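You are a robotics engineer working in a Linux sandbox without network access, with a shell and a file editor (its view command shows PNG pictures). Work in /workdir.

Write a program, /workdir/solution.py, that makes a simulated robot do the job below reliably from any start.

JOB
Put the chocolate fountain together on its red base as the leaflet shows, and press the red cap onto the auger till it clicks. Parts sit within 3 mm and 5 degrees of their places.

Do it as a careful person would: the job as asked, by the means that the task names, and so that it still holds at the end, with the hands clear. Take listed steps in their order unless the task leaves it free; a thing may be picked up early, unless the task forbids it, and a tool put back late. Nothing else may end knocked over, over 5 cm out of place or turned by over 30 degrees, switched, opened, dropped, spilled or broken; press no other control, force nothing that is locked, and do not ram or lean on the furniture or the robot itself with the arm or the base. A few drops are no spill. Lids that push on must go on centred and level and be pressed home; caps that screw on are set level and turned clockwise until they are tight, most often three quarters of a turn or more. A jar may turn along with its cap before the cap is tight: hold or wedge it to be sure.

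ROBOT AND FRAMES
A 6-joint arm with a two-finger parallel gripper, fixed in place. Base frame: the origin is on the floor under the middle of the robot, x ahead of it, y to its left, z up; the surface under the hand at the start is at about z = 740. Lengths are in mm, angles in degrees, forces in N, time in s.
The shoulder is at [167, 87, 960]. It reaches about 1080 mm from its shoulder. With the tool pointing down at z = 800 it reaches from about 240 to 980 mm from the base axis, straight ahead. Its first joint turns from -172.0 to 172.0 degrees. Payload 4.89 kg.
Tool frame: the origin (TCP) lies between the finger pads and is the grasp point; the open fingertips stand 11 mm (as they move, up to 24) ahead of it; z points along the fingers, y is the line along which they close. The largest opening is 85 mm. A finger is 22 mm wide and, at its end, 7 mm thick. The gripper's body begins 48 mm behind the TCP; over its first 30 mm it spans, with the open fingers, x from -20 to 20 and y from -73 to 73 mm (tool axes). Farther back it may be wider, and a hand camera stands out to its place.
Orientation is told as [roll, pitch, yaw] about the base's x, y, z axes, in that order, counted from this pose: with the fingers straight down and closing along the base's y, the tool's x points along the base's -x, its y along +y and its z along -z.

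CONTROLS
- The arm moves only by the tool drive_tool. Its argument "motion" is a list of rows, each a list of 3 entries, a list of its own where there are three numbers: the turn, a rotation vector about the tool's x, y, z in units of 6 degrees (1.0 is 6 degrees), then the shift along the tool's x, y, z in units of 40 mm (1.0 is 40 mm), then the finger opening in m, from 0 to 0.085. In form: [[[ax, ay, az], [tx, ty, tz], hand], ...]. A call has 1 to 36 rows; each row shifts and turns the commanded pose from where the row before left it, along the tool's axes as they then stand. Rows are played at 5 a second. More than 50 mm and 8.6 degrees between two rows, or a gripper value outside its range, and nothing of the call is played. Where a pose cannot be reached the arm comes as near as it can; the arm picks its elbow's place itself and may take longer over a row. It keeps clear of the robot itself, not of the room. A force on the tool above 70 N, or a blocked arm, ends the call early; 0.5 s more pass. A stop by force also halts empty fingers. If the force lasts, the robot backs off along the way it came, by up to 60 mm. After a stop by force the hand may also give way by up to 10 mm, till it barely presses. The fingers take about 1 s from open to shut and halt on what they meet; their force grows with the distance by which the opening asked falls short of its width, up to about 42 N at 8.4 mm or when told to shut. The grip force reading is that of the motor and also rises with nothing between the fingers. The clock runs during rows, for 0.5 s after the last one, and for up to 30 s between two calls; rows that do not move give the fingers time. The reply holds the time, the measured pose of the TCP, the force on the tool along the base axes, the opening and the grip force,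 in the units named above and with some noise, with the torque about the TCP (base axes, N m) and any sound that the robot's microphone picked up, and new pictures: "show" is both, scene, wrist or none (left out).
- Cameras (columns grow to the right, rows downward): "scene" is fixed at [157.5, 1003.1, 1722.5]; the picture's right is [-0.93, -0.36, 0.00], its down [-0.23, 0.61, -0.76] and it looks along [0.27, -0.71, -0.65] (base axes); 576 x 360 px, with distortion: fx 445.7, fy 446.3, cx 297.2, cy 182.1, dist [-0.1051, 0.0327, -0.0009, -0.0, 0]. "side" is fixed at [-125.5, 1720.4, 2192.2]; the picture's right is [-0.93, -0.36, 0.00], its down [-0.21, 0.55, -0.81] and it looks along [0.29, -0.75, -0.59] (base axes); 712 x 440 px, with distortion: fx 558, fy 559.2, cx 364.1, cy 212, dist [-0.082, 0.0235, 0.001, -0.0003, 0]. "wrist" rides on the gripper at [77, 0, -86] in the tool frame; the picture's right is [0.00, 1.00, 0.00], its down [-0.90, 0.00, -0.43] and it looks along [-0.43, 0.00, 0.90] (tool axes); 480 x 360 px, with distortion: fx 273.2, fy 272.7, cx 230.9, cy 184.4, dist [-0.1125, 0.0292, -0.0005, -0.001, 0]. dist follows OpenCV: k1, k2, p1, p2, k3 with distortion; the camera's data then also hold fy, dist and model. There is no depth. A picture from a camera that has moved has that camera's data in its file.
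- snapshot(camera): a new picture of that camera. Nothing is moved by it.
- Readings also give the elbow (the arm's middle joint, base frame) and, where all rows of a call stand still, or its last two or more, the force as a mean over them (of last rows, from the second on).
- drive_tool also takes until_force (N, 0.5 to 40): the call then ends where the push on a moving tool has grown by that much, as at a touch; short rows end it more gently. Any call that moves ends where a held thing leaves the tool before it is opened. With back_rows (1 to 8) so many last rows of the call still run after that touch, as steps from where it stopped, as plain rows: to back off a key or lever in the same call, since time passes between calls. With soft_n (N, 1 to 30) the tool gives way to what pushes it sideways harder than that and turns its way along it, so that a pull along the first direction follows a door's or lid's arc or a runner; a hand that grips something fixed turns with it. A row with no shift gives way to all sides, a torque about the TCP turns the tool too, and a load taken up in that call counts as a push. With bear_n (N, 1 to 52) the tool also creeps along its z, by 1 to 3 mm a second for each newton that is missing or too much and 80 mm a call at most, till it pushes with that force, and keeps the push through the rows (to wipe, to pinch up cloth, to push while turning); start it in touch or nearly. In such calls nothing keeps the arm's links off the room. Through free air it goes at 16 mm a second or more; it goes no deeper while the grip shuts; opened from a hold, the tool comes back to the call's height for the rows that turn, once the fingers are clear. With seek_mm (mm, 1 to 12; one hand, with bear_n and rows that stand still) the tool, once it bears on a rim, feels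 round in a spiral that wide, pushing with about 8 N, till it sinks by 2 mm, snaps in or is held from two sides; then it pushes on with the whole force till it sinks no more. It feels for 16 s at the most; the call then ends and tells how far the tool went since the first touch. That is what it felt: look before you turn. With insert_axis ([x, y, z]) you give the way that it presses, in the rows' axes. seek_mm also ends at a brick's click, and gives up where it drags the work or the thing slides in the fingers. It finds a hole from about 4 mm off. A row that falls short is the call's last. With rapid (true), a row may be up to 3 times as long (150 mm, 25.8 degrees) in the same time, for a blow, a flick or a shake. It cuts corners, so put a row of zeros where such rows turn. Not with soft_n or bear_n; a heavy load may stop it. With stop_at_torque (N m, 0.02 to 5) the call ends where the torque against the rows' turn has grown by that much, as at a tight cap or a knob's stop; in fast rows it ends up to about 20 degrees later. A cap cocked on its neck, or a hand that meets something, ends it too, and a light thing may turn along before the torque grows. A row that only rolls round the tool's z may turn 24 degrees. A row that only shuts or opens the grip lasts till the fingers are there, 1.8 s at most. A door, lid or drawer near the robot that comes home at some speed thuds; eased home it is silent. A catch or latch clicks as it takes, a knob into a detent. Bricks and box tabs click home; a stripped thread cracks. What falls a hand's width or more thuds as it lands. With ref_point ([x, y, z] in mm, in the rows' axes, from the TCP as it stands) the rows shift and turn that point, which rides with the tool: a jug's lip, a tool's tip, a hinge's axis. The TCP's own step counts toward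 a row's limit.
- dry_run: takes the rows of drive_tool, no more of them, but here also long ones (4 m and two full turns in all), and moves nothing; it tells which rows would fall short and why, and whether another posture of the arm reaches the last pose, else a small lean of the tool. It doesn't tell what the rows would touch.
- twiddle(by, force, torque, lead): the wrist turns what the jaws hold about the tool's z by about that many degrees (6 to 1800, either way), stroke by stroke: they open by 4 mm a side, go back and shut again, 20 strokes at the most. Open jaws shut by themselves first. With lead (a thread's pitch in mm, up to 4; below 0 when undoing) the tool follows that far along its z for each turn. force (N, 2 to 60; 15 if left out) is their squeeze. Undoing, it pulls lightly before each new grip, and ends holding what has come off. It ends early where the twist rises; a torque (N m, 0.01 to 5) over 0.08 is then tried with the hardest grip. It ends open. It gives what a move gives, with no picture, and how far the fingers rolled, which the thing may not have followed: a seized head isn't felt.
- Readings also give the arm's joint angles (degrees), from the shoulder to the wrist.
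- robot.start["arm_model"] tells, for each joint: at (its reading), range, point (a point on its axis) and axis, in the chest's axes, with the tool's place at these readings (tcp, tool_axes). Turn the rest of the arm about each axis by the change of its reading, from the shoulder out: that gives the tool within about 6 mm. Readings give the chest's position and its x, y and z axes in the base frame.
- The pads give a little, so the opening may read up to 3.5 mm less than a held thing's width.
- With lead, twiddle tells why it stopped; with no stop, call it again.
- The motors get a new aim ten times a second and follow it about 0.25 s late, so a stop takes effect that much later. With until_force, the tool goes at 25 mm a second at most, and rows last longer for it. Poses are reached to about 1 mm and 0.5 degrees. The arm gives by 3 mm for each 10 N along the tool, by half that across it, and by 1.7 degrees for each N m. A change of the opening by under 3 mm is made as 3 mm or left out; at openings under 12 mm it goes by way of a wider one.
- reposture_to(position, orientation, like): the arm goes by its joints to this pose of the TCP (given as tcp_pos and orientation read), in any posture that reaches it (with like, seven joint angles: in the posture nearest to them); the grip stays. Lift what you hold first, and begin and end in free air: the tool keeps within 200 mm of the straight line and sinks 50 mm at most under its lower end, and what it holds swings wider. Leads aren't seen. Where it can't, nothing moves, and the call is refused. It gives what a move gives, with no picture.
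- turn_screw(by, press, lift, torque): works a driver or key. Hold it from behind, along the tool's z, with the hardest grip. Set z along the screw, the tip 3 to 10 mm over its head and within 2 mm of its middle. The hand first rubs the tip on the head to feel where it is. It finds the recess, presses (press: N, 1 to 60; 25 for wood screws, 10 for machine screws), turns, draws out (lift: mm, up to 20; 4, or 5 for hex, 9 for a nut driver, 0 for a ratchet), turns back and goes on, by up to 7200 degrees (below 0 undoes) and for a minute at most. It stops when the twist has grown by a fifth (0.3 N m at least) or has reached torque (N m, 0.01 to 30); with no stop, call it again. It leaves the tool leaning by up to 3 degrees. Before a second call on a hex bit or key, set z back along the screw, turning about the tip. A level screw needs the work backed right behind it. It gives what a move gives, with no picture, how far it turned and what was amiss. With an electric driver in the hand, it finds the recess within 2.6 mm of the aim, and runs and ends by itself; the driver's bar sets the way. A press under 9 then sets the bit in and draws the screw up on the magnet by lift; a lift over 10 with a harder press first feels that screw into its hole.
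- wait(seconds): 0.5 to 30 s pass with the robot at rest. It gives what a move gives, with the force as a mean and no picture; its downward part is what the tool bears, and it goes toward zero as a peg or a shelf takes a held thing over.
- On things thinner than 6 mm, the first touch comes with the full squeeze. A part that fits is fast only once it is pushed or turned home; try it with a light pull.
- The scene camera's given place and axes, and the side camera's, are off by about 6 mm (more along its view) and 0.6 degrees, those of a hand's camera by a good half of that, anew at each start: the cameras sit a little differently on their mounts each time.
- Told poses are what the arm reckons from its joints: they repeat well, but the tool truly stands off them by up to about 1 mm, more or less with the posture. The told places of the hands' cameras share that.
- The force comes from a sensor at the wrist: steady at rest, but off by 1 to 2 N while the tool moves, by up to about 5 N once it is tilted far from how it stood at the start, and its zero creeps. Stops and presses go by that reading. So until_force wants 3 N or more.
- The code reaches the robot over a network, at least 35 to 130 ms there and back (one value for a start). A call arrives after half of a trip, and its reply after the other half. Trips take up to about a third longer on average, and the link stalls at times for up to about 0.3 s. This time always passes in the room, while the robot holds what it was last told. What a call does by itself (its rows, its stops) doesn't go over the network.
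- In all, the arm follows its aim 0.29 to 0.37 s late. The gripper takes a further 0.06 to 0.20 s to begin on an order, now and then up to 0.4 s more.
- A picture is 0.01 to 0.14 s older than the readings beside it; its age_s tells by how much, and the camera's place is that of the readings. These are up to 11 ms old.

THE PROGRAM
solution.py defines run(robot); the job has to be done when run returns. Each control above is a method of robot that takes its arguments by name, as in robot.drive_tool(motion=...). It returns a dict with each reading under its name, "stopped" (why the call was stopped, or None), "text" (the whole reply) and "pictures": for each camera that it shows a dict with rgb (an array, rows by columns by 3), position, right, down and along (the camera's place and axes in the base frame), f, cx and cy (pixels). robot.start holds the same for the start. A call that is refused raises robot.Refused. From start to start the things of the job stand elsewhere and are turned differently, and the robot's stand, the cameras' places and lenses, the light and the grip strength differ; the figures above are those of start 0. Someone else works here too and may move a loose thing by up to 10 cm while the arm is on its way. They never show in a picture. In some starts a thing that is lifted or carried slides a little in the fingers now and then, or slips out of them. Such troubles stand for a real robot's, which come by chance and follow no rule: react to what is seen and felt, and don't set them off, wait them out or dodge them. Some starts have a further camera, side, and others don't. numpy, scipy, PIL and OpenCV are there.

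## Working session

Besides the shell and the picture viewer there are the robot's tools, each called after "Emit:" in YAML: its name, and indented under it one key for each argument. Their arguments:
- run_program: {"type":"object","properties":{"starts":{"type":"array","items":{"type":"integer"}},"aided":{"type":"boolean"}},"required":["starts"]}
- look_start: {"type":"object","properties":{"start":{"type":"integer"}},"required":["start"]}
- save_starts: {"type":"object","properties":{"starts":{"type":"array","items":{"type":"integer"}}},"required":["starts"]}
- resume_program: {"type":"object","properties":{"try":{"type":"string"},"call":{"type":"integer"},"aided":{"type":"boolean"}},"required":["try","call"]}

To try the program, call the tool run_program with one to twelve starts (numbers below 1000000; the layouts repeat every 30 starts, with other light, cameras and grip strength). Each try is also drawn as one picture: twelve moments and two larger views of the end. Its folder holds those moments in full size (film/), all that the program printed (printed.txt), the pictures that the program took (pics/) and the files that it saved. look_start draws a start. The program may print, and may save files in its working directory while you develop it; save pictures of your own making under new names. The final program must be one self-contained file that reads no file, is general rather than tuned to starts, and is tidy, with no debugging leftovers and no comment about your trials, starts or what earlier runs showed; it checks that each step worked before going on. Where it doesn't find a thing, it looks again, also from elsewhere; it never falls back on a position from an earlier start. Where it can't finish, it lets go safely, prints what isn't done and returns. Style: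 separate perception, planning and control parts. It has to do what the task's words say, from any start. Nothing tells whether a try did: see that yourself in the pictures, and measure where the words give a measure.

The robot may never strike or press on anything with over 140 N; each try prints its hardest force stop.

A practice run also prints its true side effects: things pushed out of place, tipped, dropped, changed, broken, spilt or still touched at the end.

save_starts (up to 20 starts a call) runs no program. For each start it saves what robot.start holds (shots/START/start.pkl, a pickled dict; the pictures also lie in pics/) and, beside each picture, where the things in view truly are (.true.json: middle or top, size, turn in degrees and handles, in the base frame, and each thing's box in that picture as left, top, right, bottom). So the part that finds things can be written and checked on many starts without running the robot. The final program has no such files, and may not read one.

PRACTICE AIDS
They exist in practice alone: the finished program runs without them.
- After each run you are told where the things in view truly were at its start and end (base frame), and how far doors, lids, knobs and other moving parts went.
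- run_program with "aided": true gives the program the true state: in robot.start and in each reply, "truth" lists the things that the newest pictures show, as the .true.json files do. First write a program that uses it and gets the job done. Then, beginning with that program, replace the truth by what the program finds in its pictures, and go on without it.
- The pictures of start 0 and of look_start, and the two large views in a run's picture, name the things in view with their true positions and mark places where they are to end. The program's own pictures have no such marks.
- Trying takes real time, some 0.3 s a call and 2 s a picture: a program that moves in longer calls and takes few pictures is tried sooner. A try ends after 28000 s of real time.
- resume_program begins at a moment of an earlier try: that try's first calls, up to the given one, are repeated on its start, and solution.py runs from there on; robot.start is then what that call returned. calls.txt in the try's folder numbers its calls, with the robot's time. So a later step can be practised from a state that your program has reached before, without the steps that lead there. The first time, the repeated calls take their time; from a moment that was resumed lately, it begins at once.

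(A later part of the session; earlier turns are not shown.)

```bash
cd /workdir && wc -l src/*.py && cat src/00_geometry.py src/10_models.py
```

```text
   96 src/00_geometry.py
  248 src/10_models.py
  258 src/20_perception.py
  110 src/22_search.py
  175 src/25_scene.py
  256 src/30_planning.py
   72 src/40_control.py
  437 src/50_job.py
 1652 total
"""Assemble the chocolate fountain on its red base and press the cap onto the auger.

The file has five parts: geometry and models, perception, planning, control and the job.
Lengths are in mm, angles in degrees, forces in N.  A pose is a 4 x 4 matrix; a part's pose
has its origin in the middle of the part's underside and its z along the part's axis.
"""
from copy import copy
from dataclasses import dataclass, replace
from functools import cache, cached_property
from itertools import product

import cv2
import numpy as np
from scipy.spatial.transform import Rotation

# ======================================================================================
# Geometry
# ======================================================================================

X, Y, Z = np.eye(3)


def unit(v):
    return v / np.maximum(np.linalg.norm(v, axis=-1, keepdims=True), 1e-12)


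def frame(axes=np.eye(3), origin=(0, 0, 0)):
    pose = np.eye(4)
    pose[:3, :3], pose[:3, 3] = axes, origin
    return pose


def shift(offset):
    return frame(origin=offset)


def turn(rotation_vector, about=(0, 0, 0)):
    """The rotation by a rotation vector (degrees) about a point."""
    axes = Rotation.from_rotvec(rotation_vector, degrees=True).as_matrix()
    return frame(axes, about - axes @ about)


def inverse(pose):
    return frame(pose[:3, :3].T, -pose[:3, :3].T @ pose[:3, 3])


def mapped(pose, points):
    return points @ pose[:3, :3].T + pose[:3, 3]


def origin_of(pose):
    return pose[:3, 3]


def axis_of(pose):
    return pose[:3, 2]


def rotation_of(pose):
    return Rotation.from_matrix(pose[:3, :3]).as_rotvec(degrees=True)


def angle_between(a, b):
    return np.degrees(np.arctan2(np.linalg.norm(np.cross(a, b)), a @ b))


def heading(azimuth):
    return np.array([np.cos(np.radians(azimuth)), np.sin(np.radians(azimuth)), 0.0])


def azimuth_of(v):
    return np.degrees(np.arctan2(v[1], v[0]))


def leaning(azimuth, tilt):
    """The rotation that tips the z axis by tilt towards azimuth."""
    return turn(tilt * heading(azimuth + 90))


def aligned(pose, axis, origin=(0, 0, 0)):
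    """The pose, turned the least so that its z lies along axis, and put at origin."""
    swing = unit(np.cross(axis_of(pose), axis)) * angle_between(axis_of(pose), axis)
    return frame((turn(swing) @ pose)[:3, :3], origin)


def tippings(step, most=180.0):
    """Rotations that tip the z axis every way by up to most, about step apart."""
    counts = {tilt: round(360 * np.sin(np.radians(tilt)) / step) or 1 for tilt in np.arange(0, most + 0.1, step)}
    return np.array([leaning(360 * k / count, tilt) for tilt, count in counts.items() for k in range(count)])


def lattice(reach, step):
    """Offsets on a regular grid that spans -reach to reach along each axis."""
    counts = np.round(np.asarray(reach) / step).astype(int)
    return np.stack(np.meshgrid(*(np.arange(-n, n + 1) * step for n in counts)), -1).reshape(-1, 3)


# ======================================================================================
# Models of the parts, the furniture and the hand
# ======================================================================================

TABLE_Z = 740.0
BOARD_THICKNESS = 9.0
BOARD_Z = TABLE_Z + BOARD_THICKNESS

# How a corner of a profile shows in a picture: only as an outline, always, as the edge of a dark hole,
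# as the edge of a bore that is dark while the part stands on the board, or not at all.
SMOOTH, CREASE, HOLE, BORE, UNSEEN = range(5)


class Solid:
    """A solid of revolution; its profile (radius, height, mark) runs anticlockwise."""

    def __init__(self, profile, tone="colour"):
        self.r, self.z, self.mark = np.array(profile, float).T
        self.tone = tone
        dr, dz = np.roll(self.r, -1) - self.r, np.roll(self.z, -1) - self.z
        self.length = np.hypot(dr, dz)
        self.tr, self.tz = dr / self.length, dz / self.length
        self.convex = np.roll(self.tr, 1) * self.tz - np.roll(self.tz, 1) * self.tr > 0
        self.radius, self.height = self.r.max(), self.z.max()
        self.middle = Z * self.height / 2
        self.lookalikes = [turn(180 * X, self.middle)]    # motions that change little of its picture

    @cached_property
    def plain(self):
        """The solid as it shows in the hand or on the fountain."""
        solid = copy(self)
        solid.mark = np.where(self.mark == BORE, UNSEEN, self.mark)
        return solid

    def rings(self, spacing):
        """Corner index and angle of evenly spaced points on the corners' circles."""
        counts = np.where(self.r > 0, np.maximum(2 * np.pi * self.r / spacing, 10), 0).astype(int)
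        corner = np.repeat(np.arange(len(counts)), counts)
        return corner, np.concatenate([np.arange(n) * 2 * np.pi / max(n, 1) for n in counts])

    def contour(self, eye, spacing):
        """Points where edges would show from eye, their tangents, and the way to their bright side."""
        distance, bearing = np.hypot(eye[0], eye[1]) + 1e-9, np.arctan2(eye[1], eye[0])
        corner, angle = self.rings(spacing)
        r, z, mark = self.r[corner], self.z[corner], self.mark[corner]
        before, after = (self.tz[side] * (distance * np.cos(angle - bearing) - r) - self.tr[side] * (eye[2] - z) > 0
                         for side in (corner - 1, corner))
        outline = (before != after) & self.convex[corner]
        from_inside = (mark >= HOLE) & ((eye[2] - z) * (z - self.height / 2) < 0)
        keep = (mark != UNSEEN) & ~from_inside & (outline | (mark != SMOOTH) & (before | after))
        out = np.stack([np.cos(angle), np.sin(angle), 0 * angle], -1)[keep]
        pieces = [(out * r[keep, None] + Z * z[keep, None], np.cross(Z, out), out * (mark[keep, None] >= HOLE))]
        for side in np.flatnonzero(self.tz > 0.1):
            cosine = (self.r[side] + self.tr[side] / self.tz[side] * (eye[2] - self.z[side])) / distance
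            if abs(cosine) < 1:
                count = max(int(self.length[side] / spacing), 1)
                run = (np.arange(count)[:, None] + 0.5) * self.length[side] / count
                for sign in (-1, 1):
                    out = heading(np.degrees(bearing + sign * np.arccos(cosine)))
                    tangent = out * self.tr[side] + Z * self.tz[side]
                    points = out * self.r[side] + Z * self.z[side] + run * tangent
                    pieces.append((points, tangent + 0 * points, 0 * points))
        return tuple(np.concatenate(column) for column in zip(*pieces))

    def hides(self, points, eye):
        """Which of the points lie behind the solid's surface as seen from eye."""
        ray = unit(eye - points)
        x, y, z, dx, dy, dz = np.hstack([points, ray]).T[:, :, None]
        level, slope = self.tz * self.r + self.tr * (z - self.z), self.tr * dz
        a = self.tz ** 2 * (dx * dx + dy * dy) - slope ** 2 + 1e-12
        b = self.tz ** 2 * (x * dx + y * dy) - level * slope
        c = self.tz ** 2 * (x * x + y * y) - level ** 2
        root = np.sqrt(np.maximum(b * b - a * c, 0))
        t = np.stack([(root - b) / a, (-root - b) / a])
        dr, dh = np.hypot(x + t * dx, y + t * dy) - self.r, z + t * dz - self.z
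        run, off = dr * self.tr + dh * self.tz, dr * self.tz - dh * self.tr
        return ((t > 0.7) & (run > 0) & (run < self.length) & (np.abs(off) < 0.02)).any(axis=(0, 2))

    def distance(self, points):
        """How far the points are from the surface."""
        dr, dz = np.hypot(points[:, :1], points[:, 1:2]) - self.r, points[:, 2:] - self.z
        run = np.clip(dr * self.tr + dz * self.tz, 0, self.length)
        return np.hypot(dr - run * self.tr, dz - run * self.tz).min(axis=1)

    @cached_property
    def skin(self):
        """Points some 5 mm apart all over the surface."""
        circles = []
        for r, z, tr, tz, length in zip(self.r, self.z, self.tr, self.tz, self.length):
            for run in np.arange(0, length, 5.0):
                angle = np.linspace(0, 2 * np.pi, int(1.3 * (r + run * tr)) + 1, endpoint=False)
                circles.append(np.stack([(r + run * tr) * np.cos(angle), (r + run * tr) * np.sin(angle),
                                         0 * angle + z + run * tz], -1))
        return np.concatenate(circles)


class Screw(Solid):
    """A solid of revolution with a right-handed flight wound round it."""

    def __init__(self, profile, radius, pitch, start, end):
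        super().__init__(profile)
        self.radius, self.pitch, self.start, self.end = radius, pitch, start, end
        self.lookalikes = [turn(flip * X, Z * (start + end) / 2) @ shift(laps * pitch * Z)
                           for flip in (0, 180) for laps in (-1, 0, 1) if flip or laps]

    def flight(self, spacing):
        turns = (self.end - self.start) / self.pitch
        angle = np.arange(0, 2 * np.pi * turns, spacing / self.radius)
        out = np.stack([np.cos(angle), np.sin(angle), 0 * angle], -1)
        rise = self.pitch / (2 * np.pi)
        return out * self.radius + Z * (self.start + rise * angle[:, None]), unit(np.cross(Z, out) * self.radius + Z * rise)

    def contour(self, eye, spacing):
        points, tangents = self.flight(spacing)
        return tuple(np.concatenate(pair) for pair in zip(super().contour(eye, spacing), (points, tangents, 0 * points)))

    def hides(self, points, eye):
        ray = unit(eye - points)
        a = (ray[:, :2] ** 2).sum(1) + 1e-9
        b = (points * ray)[:, :2].sum(1)
        root = np.sqrt(np.maximum(b * b - a * ((points[:, :2] ** 2).sum(1) - self.radius ** 2), 0))
        enter, leave = np.maximum((-b - root) / a, 1.0), (root - b) / a
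        chord = points[:, None] + np.linspace(enter, leave, 12).T[:, :, None] * ray[:, None]
        wound = np.unwrap(np.arctan2(chord[..., 1], chord[..., 0])) / (2 * np.pi)
        lap = np.floor((chord[..., 2] - self.start) / self.pitch - wound)
        among = (chord[:, 1:, 2] > self.start) & (chord[:, 1:, 2] < self.end)
        return super().hides(points, eye) | (leave > enter) & ((np.diff(lap) != 0) & among).any(1)

    def distance(self, points):
        beside = np.hypot(points[:, 0], points[:, 1]) - self.radius
        beyond = np.maximum(self.start - points[:, 2], points[:, 2] - self.end)
        return np.minimum(super().distance(points), np.hypot(np.maximum(beside, 0), np.maximum(beyond, 0)))

    @cached_property
    def skin(self):
        return np.concatenate([super().skin, self.flight(4.0)[0]])


class Panel:
    """A flat rectangle, given by its middle and two half sides, that is greyer than the wood."""

    tone = "wood"

    def __init__(self, middle, half_a, half_b):
        self.middle, self.halves = np.array(middle, float), np.array([half_a, half_b], float)
        self.radius = np.linalg.norm(self.halves.sum(0))

    def contour(self, eye, spacing):
        pieces = []
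        for (across, along), sign in product((self.halves, self.halves[::-1]), (-1, 1)):
            run = np.linspace(-0.93, 0.93, int(2 * np.linalg.norm(along) / spacing) + 2)[:, None]
            points = self.middle + sign * across + run * along
            pieces.append((points, unit(along) + 0 * points, sign * unit(across) + 0 * points))
        return tuple(np.concatenate(column) for column in zip(*pieces))

    def hides(self, points, eye):
        normal = np.cross(*self.halves)
        share = (self.middle - points) @ normal / ((eye - points) @ normal)
        hit = points + share[:, None] * (eye - points) - self.middle
        return (share > 0.01) & (share < 1) & (np.abs(hit @ np.linalg.pinv(self.halves)) < 1).all(1)

    @cached_property
    def skin(self):
        runs = (np.linspace(-1, 1, int(np.linalg.norm(half) / 4)) for half in self.halves)
        return self.middle + np.stack(np.meshgrid(*runs), -1).reshape(-1, 2) @ self.halves


def tier_shape(bore, radius):
    collar, span = bore + 3, radius - bore - 3
    return Solid([(bore + 0.1, 15.3, CREASE), (radius - 3, 0, UNSEEN), (radius, 0, CREASE),
                  (radius - 0.04 * span, 4.8, SMOOTH), (radius - 0.17 * span, 9.2, SMOOTH),
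                  (radius - 0.55 * span, 13.5, SMOOTH), (collar, 16.4, CREASE), (collar, 29, SMOOTH),
                  (collar - 0.9, 30, CREASE), (bore - 0.2, 30, BORE)])


BASE_SHAPE = Solid([(0, 0, UNSEEN), (63, 0, UNSEEN), (64.3, 11, SMOOTH), (62, 28.3, SMOOTH), (57, 58, SMOOTH),
                    (55.6, 58.1, CREASE), (56, 61, CREASE), (11.7, 62, HOLE), (11.8, 66.3, SMOOTH),
                    (8.7, 70, SMOOTH), (4, 70, SMOOTH), (4, 84.2, SMOOTH), (2, 88, SMOOTH), (0, 88, UNSEEN)])
BASIN_SHAPE = Solid([(12.3, 0, UNSEEN), (60, 0, SMOOTH), (80, 35, SMOOTH), (81, 36, CREASE), (75.7, 36, CREASE),
                     (58, 3, UNSEEN), (29.3, 3, SMOOTH), (29.3, 26.4, CREASE), (27.3, 26.4, HOLE),
                     (26, 20, UNSEEN), (26, 3, UNSEEN), (12.3, 3, CREASE)])
AUGER_SHAPE = Screw([(0, 0, UNSEEN), (7.7, 0, SMOOTH), (8, 21, SMOOTH), (5, 26, SMOOTH), (5, 132, SMOOTH),
                     (9, 137, SMOOTH), (9, 141, CREASE), (3.9, 141, CREASE), (3.9, 150.2, SMOOTH),
                     (2.6, 152, CREASE), (0, 152, UNSEEN)], radius=12, pitch=20, start=10, end=130)
TOWER_SHAPE = Solid([(23, 0, UNSEEN), (25.4, 0, SMOOTH), (25.4, 58, CREASE), (22.4, 58, UNSEEN),
                     (22.4, 85, SMOOTH), (21.6, 86, CREASE), (19.4, 86, UNSEEN), (19.4, 113, SMOOTH),
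                     (18.6, 114, CREASE), (16.4, 114, UNSEEN), (16.4, 141, SMOOTH), (15.8, 142, CREASE),
                     (14.2, 142, HOLE), (14.2, 50, UNSEEN)])
CROWN_SHAPE = Solid([(17, 0, CREASE), (20, 0, CREASE), (20, 8, UNSEEN), (25.4, 16.2, SMOOTH), (27.1, 22, CREASE),
                     (25.7, 22, CREASE), (23.5, 16, UNSEEN), (13, 10, CREASE), (13, 8, UNSEEN), (17, 8, UNSEEN)])
CAP_SHAPE = Solid([(5.5, 0, CREASE), (11, 0, CREASE), (11, 24.8, SMOOTH), (8.4, 28, CREASE), (0, 28, UNSEEN),
                   (0, 14, UNSEEN), (4.3, 14, UNSEEN), (4.3, 1.5, UNSEEN)])
BOARD = Panel((0, 0, BOARD_THICKNESS / 2), (140, 0, 0), (0, 380, 0))
LEAFLET = Panel((76, 0, 133), (76, 0, 131), (0, 210, 0))


@dataclass(frozen=True, eq=False)
class Part:
    """A part of the fountain; heights are along its axis."""

    name: str
    shape: Solid
    seat: float      # height of its place over the underside of the base
    entry: float     # how far over its place it comes clear of the parts below
    guided: float    # how far over its place it can't catch on anything any more
    holds: tuple     # where it may be gripped: the height that the fingers reach down to, and the diameter
    tilt: float = 15.0    # by how much it may well lean before it is touched


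BASE = Part("base", BASE_SHAPE, 0, 0, 0, ((72, 8),))
BASIN = Part("basin", BASIN_SHAPE, 62, 26, 5.5, ((8, 58.4),))
AUGER = Part("auger", AUGER_SHAPE, 70, 19, 12, ((112, 24), (85, 24)))
TOWER = Part("tower", TOWER_SHAPE, 66, 156, 15, ((118, 32.8), (90, 38.8)), tilt=60)
LARGE_TIER = Part("large tier", tier_shape(23, 60.3), 108, 114, 20, ((19, 52),))
MIDDLE_TIER = Part("middle tier", tier_shape(20, 49.3), 136, 86, 20, ((19, 46),))
SMALL_TIER = Part("small tier", tier_shape(17, 38.3), 163.5, 59, 20, ((19, 40),))
CROWN = Part("crown", CROWN_SHAPE, 200, 22, 5.5, ((10, 54),))
CAP = Part("cap", CAP_SHAPE, 212, 11, 6, ((9, 22), (12.5, 22)), tilt=90)
ORDER = (BASE, BASIN, AUGER, TOWER, LARGE_TIER, MIDDLE_TIER, SMALL_TIER, CROWN, CAP)

FULL_OPENING = 85.0
FINGER_HALF_WIDTH = 11.0
TOOL_DOWN = turn(180 * Y)


def fingertip(opening):
    """How far the fingertips stand ahead of the TCP; the fingers swing on parallel links."""
    return np.sqrt(57.5 ** 2 - (opening / 2 - 5.5) ** 2) - 33


def finger_boxes(opening):
    """Boxes (low corner, high corner) in the tool frame that enclose both fingers."""
    inner, tip = opening / 2, fingertip(opening)
    boxes = np.array([[(-11, inner, tip - 38), (11, inner + 7.5, tip)],
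                      [(-9, inner + 5, tip - 40), (9, inner + 14, tip - 14)],
                      [(-19, inner + 1, tip - 60), (19, inner + 22, tip - 36)],
                      [(-20, inner / 2 + 6, -80), (20, inner + 32, tip - 52)]])
    return np.concatenate([boxes, np.sort(boxes * (1, -1, 1), axis=1)])


HAND_BOXES = np.array([[(-20, -38, -80), (20, 38, -48)],       # palm
                       [(-40, -40, -200), (40, 40, -78)],      # body and flange
                       [(-58, -22, -135), (-30, 22, -85)],     # connector
                       [(30, -12, -135), (80, 12, -95)],       # camera bracket
                       [(58, -20, -122), (104, 20, -76)]])     # camera

HOUSING_RADIUS = 62.0                                          # of the wrist joints
```

```bash
cd /workdir && cat src/20_perception.py src/22_search.py
```

```text
# ======================================================================================
# Perception: models are laid over the edges in the hand camera's pictures
# ======================================================================================

SIGNED_BONUS = 2.0    # an edge whose bright side is known counts that much more
NEAR = 190.0          # closer than this, a model's own errors outgrow a pixel


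@dataclass(frozen=True, eq=False)
class Body:
    """A shape at a pose, with the share of its contour that the pictures bear out."""

    shape: object
    pose: np.ndarray
    support: float = 0.0

    def moved(self, motion):
        return replace(self, pose=motion @ self.pose)

    def point(self, height):
        """The point of its axis at that height."""
        return mapped(self.pose, Z * height)

    @property
    def middle(self):
        return mapped(self.pose, self.shape.middle)

    @property
    def axis(self):
        return axis_of(self.pose)

    @cached_property
    def skin(self):
        return mapped(self.pose, self.shape.skin)

    @cached_property
    def extent(self):
        """The radius of a ball about its middle that holds it."""
        return np.linalg.norm(self.skin - self.middle, axis=1).max()

    def hides(self, points, eye):
        back = inverse(self.pose)
        return self.shape.hides(mapped(back, points), mapped(back, eye))


class Mount:
    """Where the hand camera sits in the tool frame; calibration corrects it."""

    def __init__(self, pose):
        self.pose = pose


class Layer:
    """One rendering of a picture, and maps of the edges in it."""

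    def __init__(self, image):
        self.image = cv2.GaussianBlur(image, (0, 0), 0.6)
        self.maps = {}

    @cached_property
    def edges(self):
        """Thin edges as unit vectors: their doubled angle, and the way to their bright side."""
        smooth = cv2.GaussianBlur(self.image, (0, 0), 0.6)
        gx, gy = (cv2.Sobel(smooth, cv2.CV_32F, *order, scale=1 / 8) for order in ((1, 0), (0, 1)))
        doubled = ((gx + 1j * gy) ** 2).mean(2)
        strength, across = np.sqrt(np.abs(doubled)), np.exp(0.5j * np.angle(doubled)).astype(np.complex64)
        rows, columns = np.indices(strength.shape, np.float32)
        ahead, behind = (cv2.remap(strength, columns + s * across.real, rows + s * across.imag, cv2.INTER_LINEAR)
                         for s in (1, -1))
        weight = (strength >= ahead) * (strength >= behind) * strength ** 2 / (strength ** 2 + 3.0 ** 2)
        bright = across * np.sign(gx.mean(2) * across.real + gy.mean(2) * across.imag)
        return np.dstack([(across ** 2).real, (across ** 2).imag, bright.real, bright.imag]) * weight[..., None]

    def spread(self, blur):
        """The edge map, widened so that near misses count too."""
        if blur not in self.maps:
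            pairs = (cv2.GaussianBlur(self.edges, (0, 0), blur) * 2.5 * blur).reshape(*self.image.shape[:2], 2, 2)
            pairs /= np.maximum(np.linalg.norm(pairs, axis=-1, keepdims=True), 1)
            self.maps[blur] = pairs.reshape(-1, 4)
        return self.maps[blur]

    def nearest_edge(self, pixels, normals, signed, reach):
        """For each pixel: how far along its normal the likeliest edge lies, and how clear that is."""
        offsets = np.arange(-reach - 1, reach + 1.01, 0.5)
        sideways = normals[:, None, ::-1] * (1, -1)
        line = pixels[:, None] + offsets[:, None] * normals[:, None]
        left, middle, right = (cv2.remap(self.image, (line + s * sideways).astype(np.float32), None, cv2.INTER_CUBIC)
                               for s in (-1.2, 0, 1.2))
        profile = (left + middle + right) / 3
        across, along = profile[:, 2:] - profile[:, :-2], (right - left)[:, 1:-1] / 2.4
        slope = np.sqrt((across ** 2).mean(2))
        slope[signed[:, None] & (across.mean(2) < 0)] = 0
        a, b, c = slope[:, :-2], slope[:, 1:-1], slope[:, 2:]
        parallel = (along[:, 1:-1] ** 2).mean(2) < 0.25 * b ** 2
        clarity = (b > a) * (b >= c) * parallel * b ** 2 / (b ** 2 + 4.0 ** 2)
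        place = offsets[2:-2] + 0.25 * np.clip((a - c) / np.minimum(a - 2 * b + c, -1e-6), -1, 1)
        best = np.arange(len(pixels)), np.argmax(clarity * np.exp(-(place / reach) ** 2), axis=1)
        return place[best], clarity[best]


class View:
    """A picture of the hand camera, and how the hand stood for it."""

    def __init__(self, picture, tool, opening, mount):
        self.rgb = np.asarray(picture["rgb"], np.float32)
        self.focal = np.array([picture["f"], picture.get("fy", picture["f"])])
        self.centre = np.array([picture["cx"], picture["cy"]])
        self.distortion = [float(k) for k in picture.get("dist", np.zeros(5))]
        self.tool, self.opening, self.mount = tool, opening, mount
        self.layers = {}

    @property
    def camera(self):
        return self.tool @ self.mount.pose

    def seen_from(self, tool):
        """The same picture in a world where the tool stood at that pose."""
        view = copy(self)
        view.tool = tool
        return view

    def layer(self, tone):
        if tone not in self.layers:
            red, green, blue = cv2.split(self.rgb)
            channels = {"colour": self.rgb,
                        "wood": np.dstack([150 * (red - blue) / (red + blue + 20)] * 3),
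                        "red": np.dstack([150 * np.maximum((red - green) / (red + green + 20) - 0.25, 0)] * 3)}
            self.layers[tone] = Layer(channels[tone])
        return self.layers[tone]

    def lens(self, local):
        """Pixels of points that are given in the camera's frame."""
        depth = np.maximum(local[..., 2], 1.0)
        x, y = np.clip(local[..., 0] / depth, -1.5, 1.5), np.clip(local[..., 1] / depth, -1.5, 1.5)
        k1, k2, p1, p2, k3 = self.distortion
        rr = x * x + y * y
        gain = 1 + rr * (k1 + rr * (k2 + rr * k3))
        bent = np.stack([x * gain + 2 * p1 * x * y + p2 * (rr + 2 * x * x),
                         y * gain + 2 * p2 * x * y + p1 * (rr + 2 * y * y)], -1)
        return bent * self.focal.astype(bent.dtype) + self.centre.astype(bent.dtype)

    def project(self, points):
        return self.lens(mapped(inverse(self.camera), points))

    def in_frame(self, pixels):
        rows, columns = self.rgb.shape[:2]
        return (pixels[..., 0] > 3) & (pixels[..., 0] < columns - 4) & (pixels[..., 1] > 3) & (pixels[..., 1] < rows - 4)

    def behind_fingers(self, points):
        eye = origin_of(self.mount.pose)
        rays = (mapped(inverse(self.tool), points) - eye)[:, None, None] + 1e-9
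        shares = (finger_boxes(self.opening) + [[-0.7], [0.7]] - eye) / rays
        return (shares.min(2).max(2) < np.minimum(shares.max(2).min(2), 1)).any(1)

    @cached_property
    def unobstructed(self):
        """The pixels that the fingers leave free, as a flat mask."""
        mask = np.ones(self.rgb.shape[:2], np.uint8)
        for box in finger_boxes(self.opening):
            corners = self.lens(mapped(inverse(self.mount.pose), np.array(list(product(*box.T)))))
            cv2.fillConvexPoly(mask, cv2.convexHull(np.round(corners).astype(np.int32)), 0)
        return cv2.erode(mask, np.ones((5, 5), np.uint8)).ravel().astype(bool)

    def trace(self, body, spacing, others=(), cropped=True):
        """The body's visible contour, every few pixels: points, pixels, normals, and which normals are signed."""
        eye = origin_of(self.camera)
        pitch = spacing * np.linalg.norm(body.middle - eye) / self.focal[0]
        points, tangents, bright = body.shape.contour(mapped(inverse(body.pose), eye), pitch)
        points, tangents, bright = mapped(body.pose, points), tangents @ body.pose[:3, :3].T, bright @ body.pose[:3, :3].T
        pixels = self.project(points)
        keep = self.in_frame(pixels) & ~self.behind_fingers(points) if cropped else np.ones(len(points), bool)
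        for blocker in (body, *others):
            keep[keep] = ~blocker.hides(points[keep], eye)
        points, pixels, tangents, bright = points[keep], pixels[keep], tangents[keep], bright[keep]
        normals = unit(self.project(points + 0.1 * tangents) - pixels)[:, ::-1] * (1, -1)
        side = np.sign(((self.project(points + 0.1 * bright) - pixels) * normals).sum(1))
        signed = bright.any(axis=1)
        return points, pixels, normals * np.where(signed, side, 1)[:, None], signed


def match(body, views, offsets, blur, tone=None, spacing=5.0, others=(), held=False):
    """How well the body's contour lies on edges when it is shifted by each of the offsets."""
    total, count = np.zeros(len(offsets)), np.zeros(len(offsets))
    for view in views:
        pixel = view.project(body.middle + offsets)
        if np.abs((pixel - view.centre) / view.centre).max(1).min() > 1.6:
            continue
        points, _, normals, signed = view.trace(body, spacing, others, cropped=held)
        nx, ny = normals.T
        pattern = np.stack([(nx * nx - ny * ny) * ~signed, 2 * nx * ny * ~signed, nx * signed, ny * signed], -1)
        weight = 1 + SIGNED_BONUS * signed
        to_camera = inverse(view.camera)
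        pixels = view.lens(mapped(to_camera, points).astype(np.float32)
                           + (offsets @ to_camera[:3, :3].T).astype(np.float32)[:, None])
        seen = view.in_frame(pixels)
        whole = (pixels + 0.5).astype(np.int32)
        index = (whole[..., 1] * view.rgb.shape[1] + whole[..., 0]) * seen
        if not held:
            seen &= view.unobstructed[index]
        edges = view.layer(tone or body.shape.tone).spread(blur).take(index, axis=0)
        total += (np.einsum("npk,pk->np", edges, pattern.astype(np.float32)) * seen) @ weight
        count += seen @ weight
    return total / (count + 100 / spacing)


def best_matches(guesses, views, offsets, blur, keep=1, **options):
    """The guesses that match best, each shifted by its best offset."""
    scored = []
    for guess in guesses:
        scores = match(guess, views, offsets, blur, **options)
        scored.append(replace(guess.moved(shift(offsets[scores.argmax()])), support=scores.max()))
    return sorted(scored, key=lambda body: -body.support)[:keep]


def edge_equations(body, view, others, reach, pivot):
    """How far the contour is off its edges, how sure and how telling each edge is, and how the contour
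    moves with the body (shift, then turn about pivot) and with the camera on its mount."""
    points, pixels, normals, signed = view.trace(body, 2.5, others)
    if not len(points):
        return np.zeros(0), np.zeros(0), np.zeros(0), np.zeros((0, 12))
    to_camera = inverse(view.camera)
    local = mapped(to_camera, points)
    slack = max(NEAR / np.median(local[:, 2]), 1)
    misses, clarity = view.layer(body.shape.tone).nearest_edge(pixels, normals, signed, round(2 * reach * slack) / 2)
    local_rate = np.stack([((view.lens(local + 0.01 * step) - pixels) * normals).sum(1) * 100 for step in (X, Y, Z)], -1)
    rate = local_rate @ to_camera[:3, :3]
    rates = np.hstack([rate, np.radians(np.cross(points - pivot, rate)),
                       -local_rate, -np.radians(np.cross(local, local_rate))])
    return misses / slack, clarity, 1 + SIGNED_BONUS * signed, rates / slack


def fit(bodies, views, others=(), reaches=(3, 3, 2, 2, 1.5, 1.5, 1.5), give=(5.0, 10.0), calibrate=False):
    """Move the bodies as one until their contours lie on the edges in the views.

    give tells how far (mm, degrees) the bodies may well be off, as two numbers or as six.
    With calibrate the camera's mount is corrected too.
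    """
    size = 12 if calibrate else 6
    stiffness = np.r_[np.repeat(give, 6 // len(give)), [3.0] * 3, [0.5] * 3][:size] ** -2.0
    gone, support = np.zeros(size), 0.0
    for reach in reaches:
        pivot = np.mean([body.middle for body in bodies], axis=0)
        misses, clarity, worth, rates = map(np.concatenate, zip(*(
            edge_equations(body, view, [*others, *(b for b in bodies if b is not body)], reach, pivot)
            for body in bodies for view in views)))
        rates, step = rates[:, :size], np.zeros(size)
        for _ in range(3):
            weights = worth * clarity / (1 + ((misses - rates @ step) / (0.3 * reach)) ** 2) ** 2
            step = np.linalg.solve(rates.T @ (weights[:, None] * rates) + np.diag(stiffness),
                                   rates.T @ (weights * misses) - stiffness * gone)
        gone += step
        support = (clarity * np.exp(-((misses - rates @ step) / 0.7) ** 2)) @ worth / (worth.sum() + 20)
        bodies = [body.moved(shift(step[:3]) @ turn(step[3:6], pivot)) for body in bodies]
        if calibrate:
            views[0].mount.pose = views[0].mount.pose @ shift(step[6:9]) @ turn(step[9:])
    return [replace(body, support=support) for body in bodies]



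# ======================================================================================
# Perception: sweeping the pictures for a shape in any pose
# ======================================================================================

ASPECTS = tippings(15)[:, :3, 2]    # the ways of looking at a shape for which its contour is tabulated
SAMPLES = 56                        # points of a tabulated contour
SLANTS = 16                         # directions of an edge that are told apart
CHANCE = 0.2                        # how well an edge is matched by chance
COARSE, FINE = 3.0, 1.5             # by how many pixels the edges are widened
MARGIN = 100                        # pixels added round a map of evidence
TILE = 60.0                         # the side of the square that is swept at once


@cache
def contour_table(shape):
    """For each aspect: points of the shape's contour about its middle, their tangents and their bright sides."""
    table = np.zeros((len(ASPECTS), 3, SAMPLES, 3))
    for entry, way in zip(table, ASPECTS):
        eye = shape.middle + 400 * way
        points, tangents, bright = shape.contour(eye, 2.0)
        run = np.cumsum(np.linalg.norm(np.cross(tangents, way), axis=1) * ~shape.hides(points, eye))
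        if run.any():
            chosen = np.searchsorted(run, (np.arange(SAMPLES) + 0.5) / SAMPLES * run[-1])
            entry[:] = points[chosen] - shape.middle, tangents[chosen], bright[chosen]
    return table


class Evidence:
    """How much each pixel of a view speaks for an edge of each slant that no known body explains."""

    def __init__(self, view, tone, known):
        self.view, edges = view, view.layer(tone).edges[..., 2:]
        free, strength = view.unobstructed.reshape(edges.shape[:2]), np.linalg.norm(edges, axis=-1)
        unexplained = np.uint8(free & (strength > 0.05))
        for body in known:
            for column, row in view.trace(body, 3.0, [other for other in known if other is not body])[1]:
                cv2.circle(unexplained, (round(column), round(row)), 2, 0, -1)
        at = np.nonzero(unexplained)
        cosines = np.array([heading(360 * k / SLANTS)[:2] for k in range(SLANTS)]) @ unit(edges[at]).T
        agreement = np.zeros((2 * SLANTS, *free.shape), np.float32)
        agreement[:, at[0], at[1]] = np.vstack([np.maximum(2 * cosines ** 2 - 1, 0) ** 2, np.maximum(cosines, 0) ** 8])
        self.maps = {}
        for blur in (COARSE, FINE):
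            spread = np.array([cv2.GaussianBlur(layer * strength, (0, 0), blur) for layer in agreement]) * 2.5 * blur
            maps = np.int8(100 * (np.minimum(spread, 1) - CHANCE) * free)
            self.maps[blur] = np.pad(maps, [(0, 0), (MARGIN, MARGIN), (MARGIN, MARGIN)])

    def covers(self, point):
        return np.abs(self.view.project(point) / self.view.centre - 1).max() < 1.3

    def weigh(self, shape, axes, middles, offsets, blur):
        """How much speaks for the shape in each pose (axes, middle), shifted by each of the offsets."""
        view, maps, centre = self.view, self.maps[blur], middles.mean(0)
        ways = np.einsum("nij,ni->nj", axes, origin_of(view.camera) - middles)
        contours = contour_table(shape)[(ways @ ASPECTS.T).argmax(1)] @ axes.transpose(0, 2, 1)[:, None]
        points, tangents, bright = contours[:, 0] + middles[:, None], contours[:, 1], contours[:, 2]
        pixels, along, brighter = view.project(np.array([points, points + 0.1 * tangents, points + 0.1 * bright]))
        normals = (along - pixels)[..., ::-1] * (1, -1)
        backwards = ((brighter - pixels) * normals).sum(-1) < 0
        slant = np.round((np.arctan2(normals[..., 1], normals[..., 0]) / np.pi + backwards) * SLANTS / 2) % SLANTS
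        _, rows, columns = maps.shape
        place = np.clip(np.round(pixels) + MARGIN, MARGIN / 2, np.array([columns, rows]) - MARGIN / 2 - 1)
        slide = np.clip(np.round(view.project(centre + offsets) - view.project(centre)), -MARGIN / 2, MARGIN / 2)
        index = (slant + SLANTS * bright.any(-1)) * rows * columns + place @ (1, columns)
        values = maps.ravel().take(index.astype(int)[..., None] + (slide @ (1, columns)).astype(int))
        return np.maximum(values.sum(1, np.int16), 0) / (100 * SAMPLES)


def likeliest(shape, evidence, axes, middles, offsets, blur, keep=1):
    """The poses for which most speaks, as bodies."""
    weights = [each.weigh(shape, axes, middles, offsets, blur) for each in evidence if each.covers(middles.mean(0))]
    scores = sum(weights, np.zeros((len(axes), len(offsets)))) / np.sqrt(max(len(weights), 1))
    return [Body(shape, frame(axes[k], middles[k] + offsets[scores[k].argmax()]) @ shift(-shape.middle), scores[k].max())
            for k in np.argsort(-scores.max(1))[:keep]]


def distinct(bodies, keep):
    """The best supported of the bodies, without near repeats."""
    kept = []
    for body in sorted(bodies, key=lambda body: -body.support):
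        if len(kept) < keep and all(np.linalg.norm(body.middle - other.middle) > 12 or body.axis @ other.axis < 0.9
                                    for other in kept):
            kept.append(body)
    return kept


def sweep(shape, tone, views, known, spots, tilt):
    """Bodies that may be the shape, resting in the tiles about the spots and leaning by up to tilt; the best first."""
    evidence = [Evidence(view, tone, known) for view in views]
    step = 90 / max(np.ceil(np.hypot(shape.radius, shape.height / 2) / 10), 4)
    spins = [turn(spin * Z) for spin in (0, 120, 240)] if isinstance(shape, Screw) else [np.eye(4)]
    axes = np.concatenate([tippings(step, tilt) @ spin for spin in spins])[:, :3, :3]
    heights = -((shape.skin - shape.middle) @ axes[:, 2].T).min(0)[:, None]
    offsets = lattice((TILE / 2, TILE / 2, 0), 6.0)
    rough = [body for spot in spots for body in likeliest(shape, evidence, axes, spot + Z * heights, offsets, COARSE, 8)]

    tips, offsets = tippings(step / 3, step * 2 / 3)[:, :3, :3], lattice((7.5, 7.5, 7.5), 2.5)
    finer = [likeliest(shape, evidence, body.pose[:3, :3] @ tips, np.tile(body.middle, (len(tips), 1)), offsets, FINE)[0]
             for body in distinct(rough, 30 + tilt)]

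    rated = []
    for guess in distinct(finer, 4 + tilt / 40):
        body = fit([guess], views, known)[0]
        shown = max(len(view.trace(body, 3.0, known)[0]) / (len(view.trace(body, 3.0, cropped=False)[0]) + 1)
                    for view in views)
        weight = likeliest(shape, evidence, body.pose[None, :3, :3], body.middle[None], lattice((1, 1, 1), 1.0), FINE)[0]
        rated.append((shown * body.support * weight.support, replace(body, support=shown * body.support)))
    return [body for _, body in sorted(rated, key=lambda pair: -pair[0])]
```

```bash
cd /workdir && cat src/25_scene.py
```

```text
# ======================================================================================
# Perception: finding the things and keeping track of them
# ======================================================================================

SEEN = 0.3                                       # the least support at which a part counts as seen
ON_A_TOP = (20.0, 20.0, 0.01, 0.01, 0.01, 5.0)   # the give of a thing that can only slide and swivel
SEARCH_REACH = (360, 600, 0)                     # how far from the board's middle things are looked for


def pin_down(guess, views, others):
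    """The body near a rough guess, which may be off by 8 mm and 15 degrees; a fallen one also end for end."""
    tips = [np.eye(4)] + [turn(9 * heading(azimuth), guess.middle) for azimuth in range(0, 360, 60)]
    if isinstance(guess.shape, Screw):
        tips = [turn(spin * guess.axis, guess.middle) for spin in range(0, 360, 30)]
    rough = best_matches([guess.moved(tip) for tip in tips], views, lattice((7.5, 7.5, 7.5), 2.5), 1.5, keep=2, others=others)
    best = best_fit(rough, views, others)
    if best.axis[2] < 0.9:
        alike = [replace(best, pose=best.pose @ motion) for motion in best.shape.lookalikes]
        best = best_fit([best, *alike], views, others)
    return best


def best_fit(guesses, views, others):
    return max((fit([guess], views, others)[0] for guess in guesses), key=lambda body: body.support)


def support_in(view, *bodies, others=()):
    """How well one view bears out the bodies where they are thought to be."""
    return fit(bodies, [view], others, reaches=(2, 1.5), give=(0.1, 0.05))[0].support


def centred(load, planned):
    """The load as the shutting pads leave it: midway between them, and square to them."""
    axis = planned.axis if abs(planned.axis[1]) > 0.5 else unit(load.axis * (1, 0, 1))
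    return Body(load.shape.plain, aligned(load.pose, axis, load.middle * (1, 0, 1)) @ shift(-load.shape.middle))


def held_body(view, load, others=()):
    """Where the view shows the load in the tool frame.

    It has most likely slid along its own axis, if at all; a swing between the pads has to fit clearly better.
    """
    upright = turn(-np.degrees(np.arctan2(load.axis[0], load.axis[2])) * Y)
    others = [other.moved(upright @ inverse(view.tool)) for other in others]
    views, load = [view.seen_from(upright)], load.moved(upright)
    pinch = mapped(upright, Z * (fingertip(view.opening) - 8))
    slid = best_matches([load], views, lattice((0, 0.5, 15), 0.5) - 12 * Z, 2.0, others=others, held=True)
    slid = fit(slid, views, others, give=(0.3, 0.3, 1.0, 0.1, 0.1, 0.01))[0]
    guesses = [load.moved(turn(swing * Y, pinch)) for swing in np.arange(-30, 31, 2.5)]
    swung = best_matches(guesses, views, lattice((12, 0, 15), 1.5) - 5 * Z, 3.0, keep=3, others=others, held=True)
    swung = max((fit([body], views, others, reaches=(5, 4, 3, 2, 2, 1.5, 1.5), give=(2, 0.3, 2, 0.1, 2, 0.1))[0]
                 for body in [*swung, slid]), key=lambda body: body.support)
    log('  slid/swung', slid.support, swung.support)
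    return (swung if swung.support > 1.15 * slid.support else slid).moved(inverse(upright))


def revised(load, seen):
    """The load after a look at it; changes as small as the look's own errors are left out."""
    change = inverse(load.pose) @ seen.pose
    aside = max(np.hypot(*point[:2]) for point in mapped(change, np.array([0 * Z, load.shape.middle])))
    if seen.support < SEEN:
        return load
    if aside > 2.2 or angle_between(load.axis, seen.axis) > 3:
        return seen
    return load.moved(shift(load.axis * min(change[2, 3], 0)))


class Scene:
    """What is known of the things on the table."""

    def __init__(self):
        self.board = self.leaflet = None
        self.parts = {}
        self.built = [BASE]
        self.clutter = AUGER_SHAPE.height    # how high things may stand that have not been found yet

    @property
    def stack(self):
        return [self.parts[part] for part in self.built]

    def things(self, *without):
        """The bodies that stand on the table or the board."""
        return [body for part, body in [(None, self.leaflet), *self.parts.items()] if body and part not in without]

    def inset(self, points):
        """How far the points are inside the board's outline."""
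        return (BOARD.halves.sum(0) - np.abs(mapped(inverse(self.board.pose), points)))[..., :2].min(-1)

    def ground(self, points):
        if self.board is None:
            return BOARD_Z
        return np.where(self.inset(points) > -2, BOARD_Z, TABLE_Z)

    def place_of(self, part):
        return Body(part.shape.plain, self.parts[BASE].pose @ shift(Z * part.seat))

    def misfit(self, part):
        """How far the part is from its place: sideways, upwards, and in degrees."""
        body = self.parts[part].moved(inverse(self.place_of(part).pose))
        x, y, z = body.middle - part.shape.middle
        return np.hypot(x, y), z, angle_between(body.axis, Z)

    def is_seated(self, part):
        aside, up, tilt = self.misfit(part)
        return aside < 2.8 and -2.8 < up < (part.guided if part is CAP else 2.8) and tilt < 4.5

    def add_to_stack(self, part):
        """Take a seated part as one of the built ones, in line with them."""
        place = self.place_of(part)
        self.parts[part] = replace(place, pose=aligned(self.parts[part].pose, place.axis, origin_of(place.pose)))
        self.built.append(part)

    def follow_stack(self, views, others, reach=0.0):
        """Correct where the built parts stand; tells whether the views show them within reach of there."""
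        stack = self.stack
        if reach:
            widest = max(stack, key=lambda body: body.shape.radius)
            found = best_matches([widest], views, lattice((reach, reach, 0), 3.0), 2.5, others=others)[0]
            stack = [body.moved(shift(found.middle - widest.middle)) for body in stack]
        fitted = fit(stack, views, others, give=(1.0, 1.0, 0.3, 0.02, 0.02, 0.02))
        log('  stack', fitted[0].support, fitted[0].middle - self.stack[0].middle)
        if fitted[0].support < SEEN:
            return False
        if len(views) > 1 or np.linalg.norm(fitted[0].middle - self.stack[0].middle) > 1.8:
            self.parts.update(zip(self.built, fitted))
        return True

    def stand_upright(self):
        """Take a base that leans by no more than the measurement's error as upright."""
        base = self.parts[BASE]
        if angle_between(base.axis, Z) < 2:
            self.parts[BASE] = replace(base, pose=aligned(base.pose, Z, base.point(60) - 60 * Z))

    def find_board(self, views, around):
        guesses = [Body(BOARD, shift((*around[:2], TABLE_Z)) @ turn(yaw * Z)) for yaw in range(-20, 21, 4)]
        rough = best_matches(guesses, views, lattice((250, 300, 0), 10.0), 4.0, spacing=24)
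        board = fit(rough, views, self.things(), reaches=(8, 6, 4, 3, 2), give=ON_A_TOP)[0]
        if rough[0].support > 0.35:
            self.board = board
        return self.board

    def find_leaflet(self, views):
        behind = self.board.pose @ shift(200 * X)
        guesses = [Body(LEAFLET, behind @ turn(yaw * Z)) for yaw in range(-12, 13, 3)]
        rough = best_matches(guesses, views, lattice((40, 250, 0), 5.0), 2.5, spacing=10)
        leaflet = fit(rough, views, self.things(None), reaches=(5, 4, 3, 2), give=ON_A_TOP)[0]
        if leaflet.support > 0.2:
            self.leaflet = leaflet
        return self.leaflet

    def settled(self, body):
        """The body, seen from afar, set on the ground unless some other thing bears it; None if it can't rest there."""
        skin = body.skin[::3]
        height = (skin[:, 2] - self.ground(skin)).min()
        if height > 0 and any(thing.shape.distance(mapped(inverse(thing.pose), skin)).min() < 5 for thing in self.things(None)):
            return body
        return body.moved(shift(-height * Z)) if abs(height) < min(0.4 * body.shape.height, 15) else None

    def search(self, part, views, tilt=180.0):
        """Look for the part all over the table and on the fountain; tells whether it is there."""
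        self.parts.pop(part, None)
        spots = mapped(self.board.pose, lattice(SEARCH_REACH, TILE))
        spots[:, 2] = self.ground(spots)
        if len(self.built) > 1 and tilt > 90:
            top = max(body.point(body.shape.height)[2] for body in self.stack)
            foot = self.stack[0].point(BASIN.seat + 9)
            levels = [foot + Z * rise for rise in np.arange(0, top - foot[2], 15)]
            spots = np.concatenate([spots, *(level + lattice((TILE, TILE, 0), TILE) for level in levels)])
        found = sweep(part.shape, "red" if part is CAP else part.shape.tone, views, self.things(), spots, tilt)
        found = list(filter(None, (self.settled(body) for body in found if body.support > 0.7 * SEEN)))
        if found:
            self.parts[part] = found[0]
        log('search', part.name, [(0, round(float(b.support), 2), b.middle.round(), round(angle_between(b.axis, Z))) for b in found[:3]])
        return bool(found)
```

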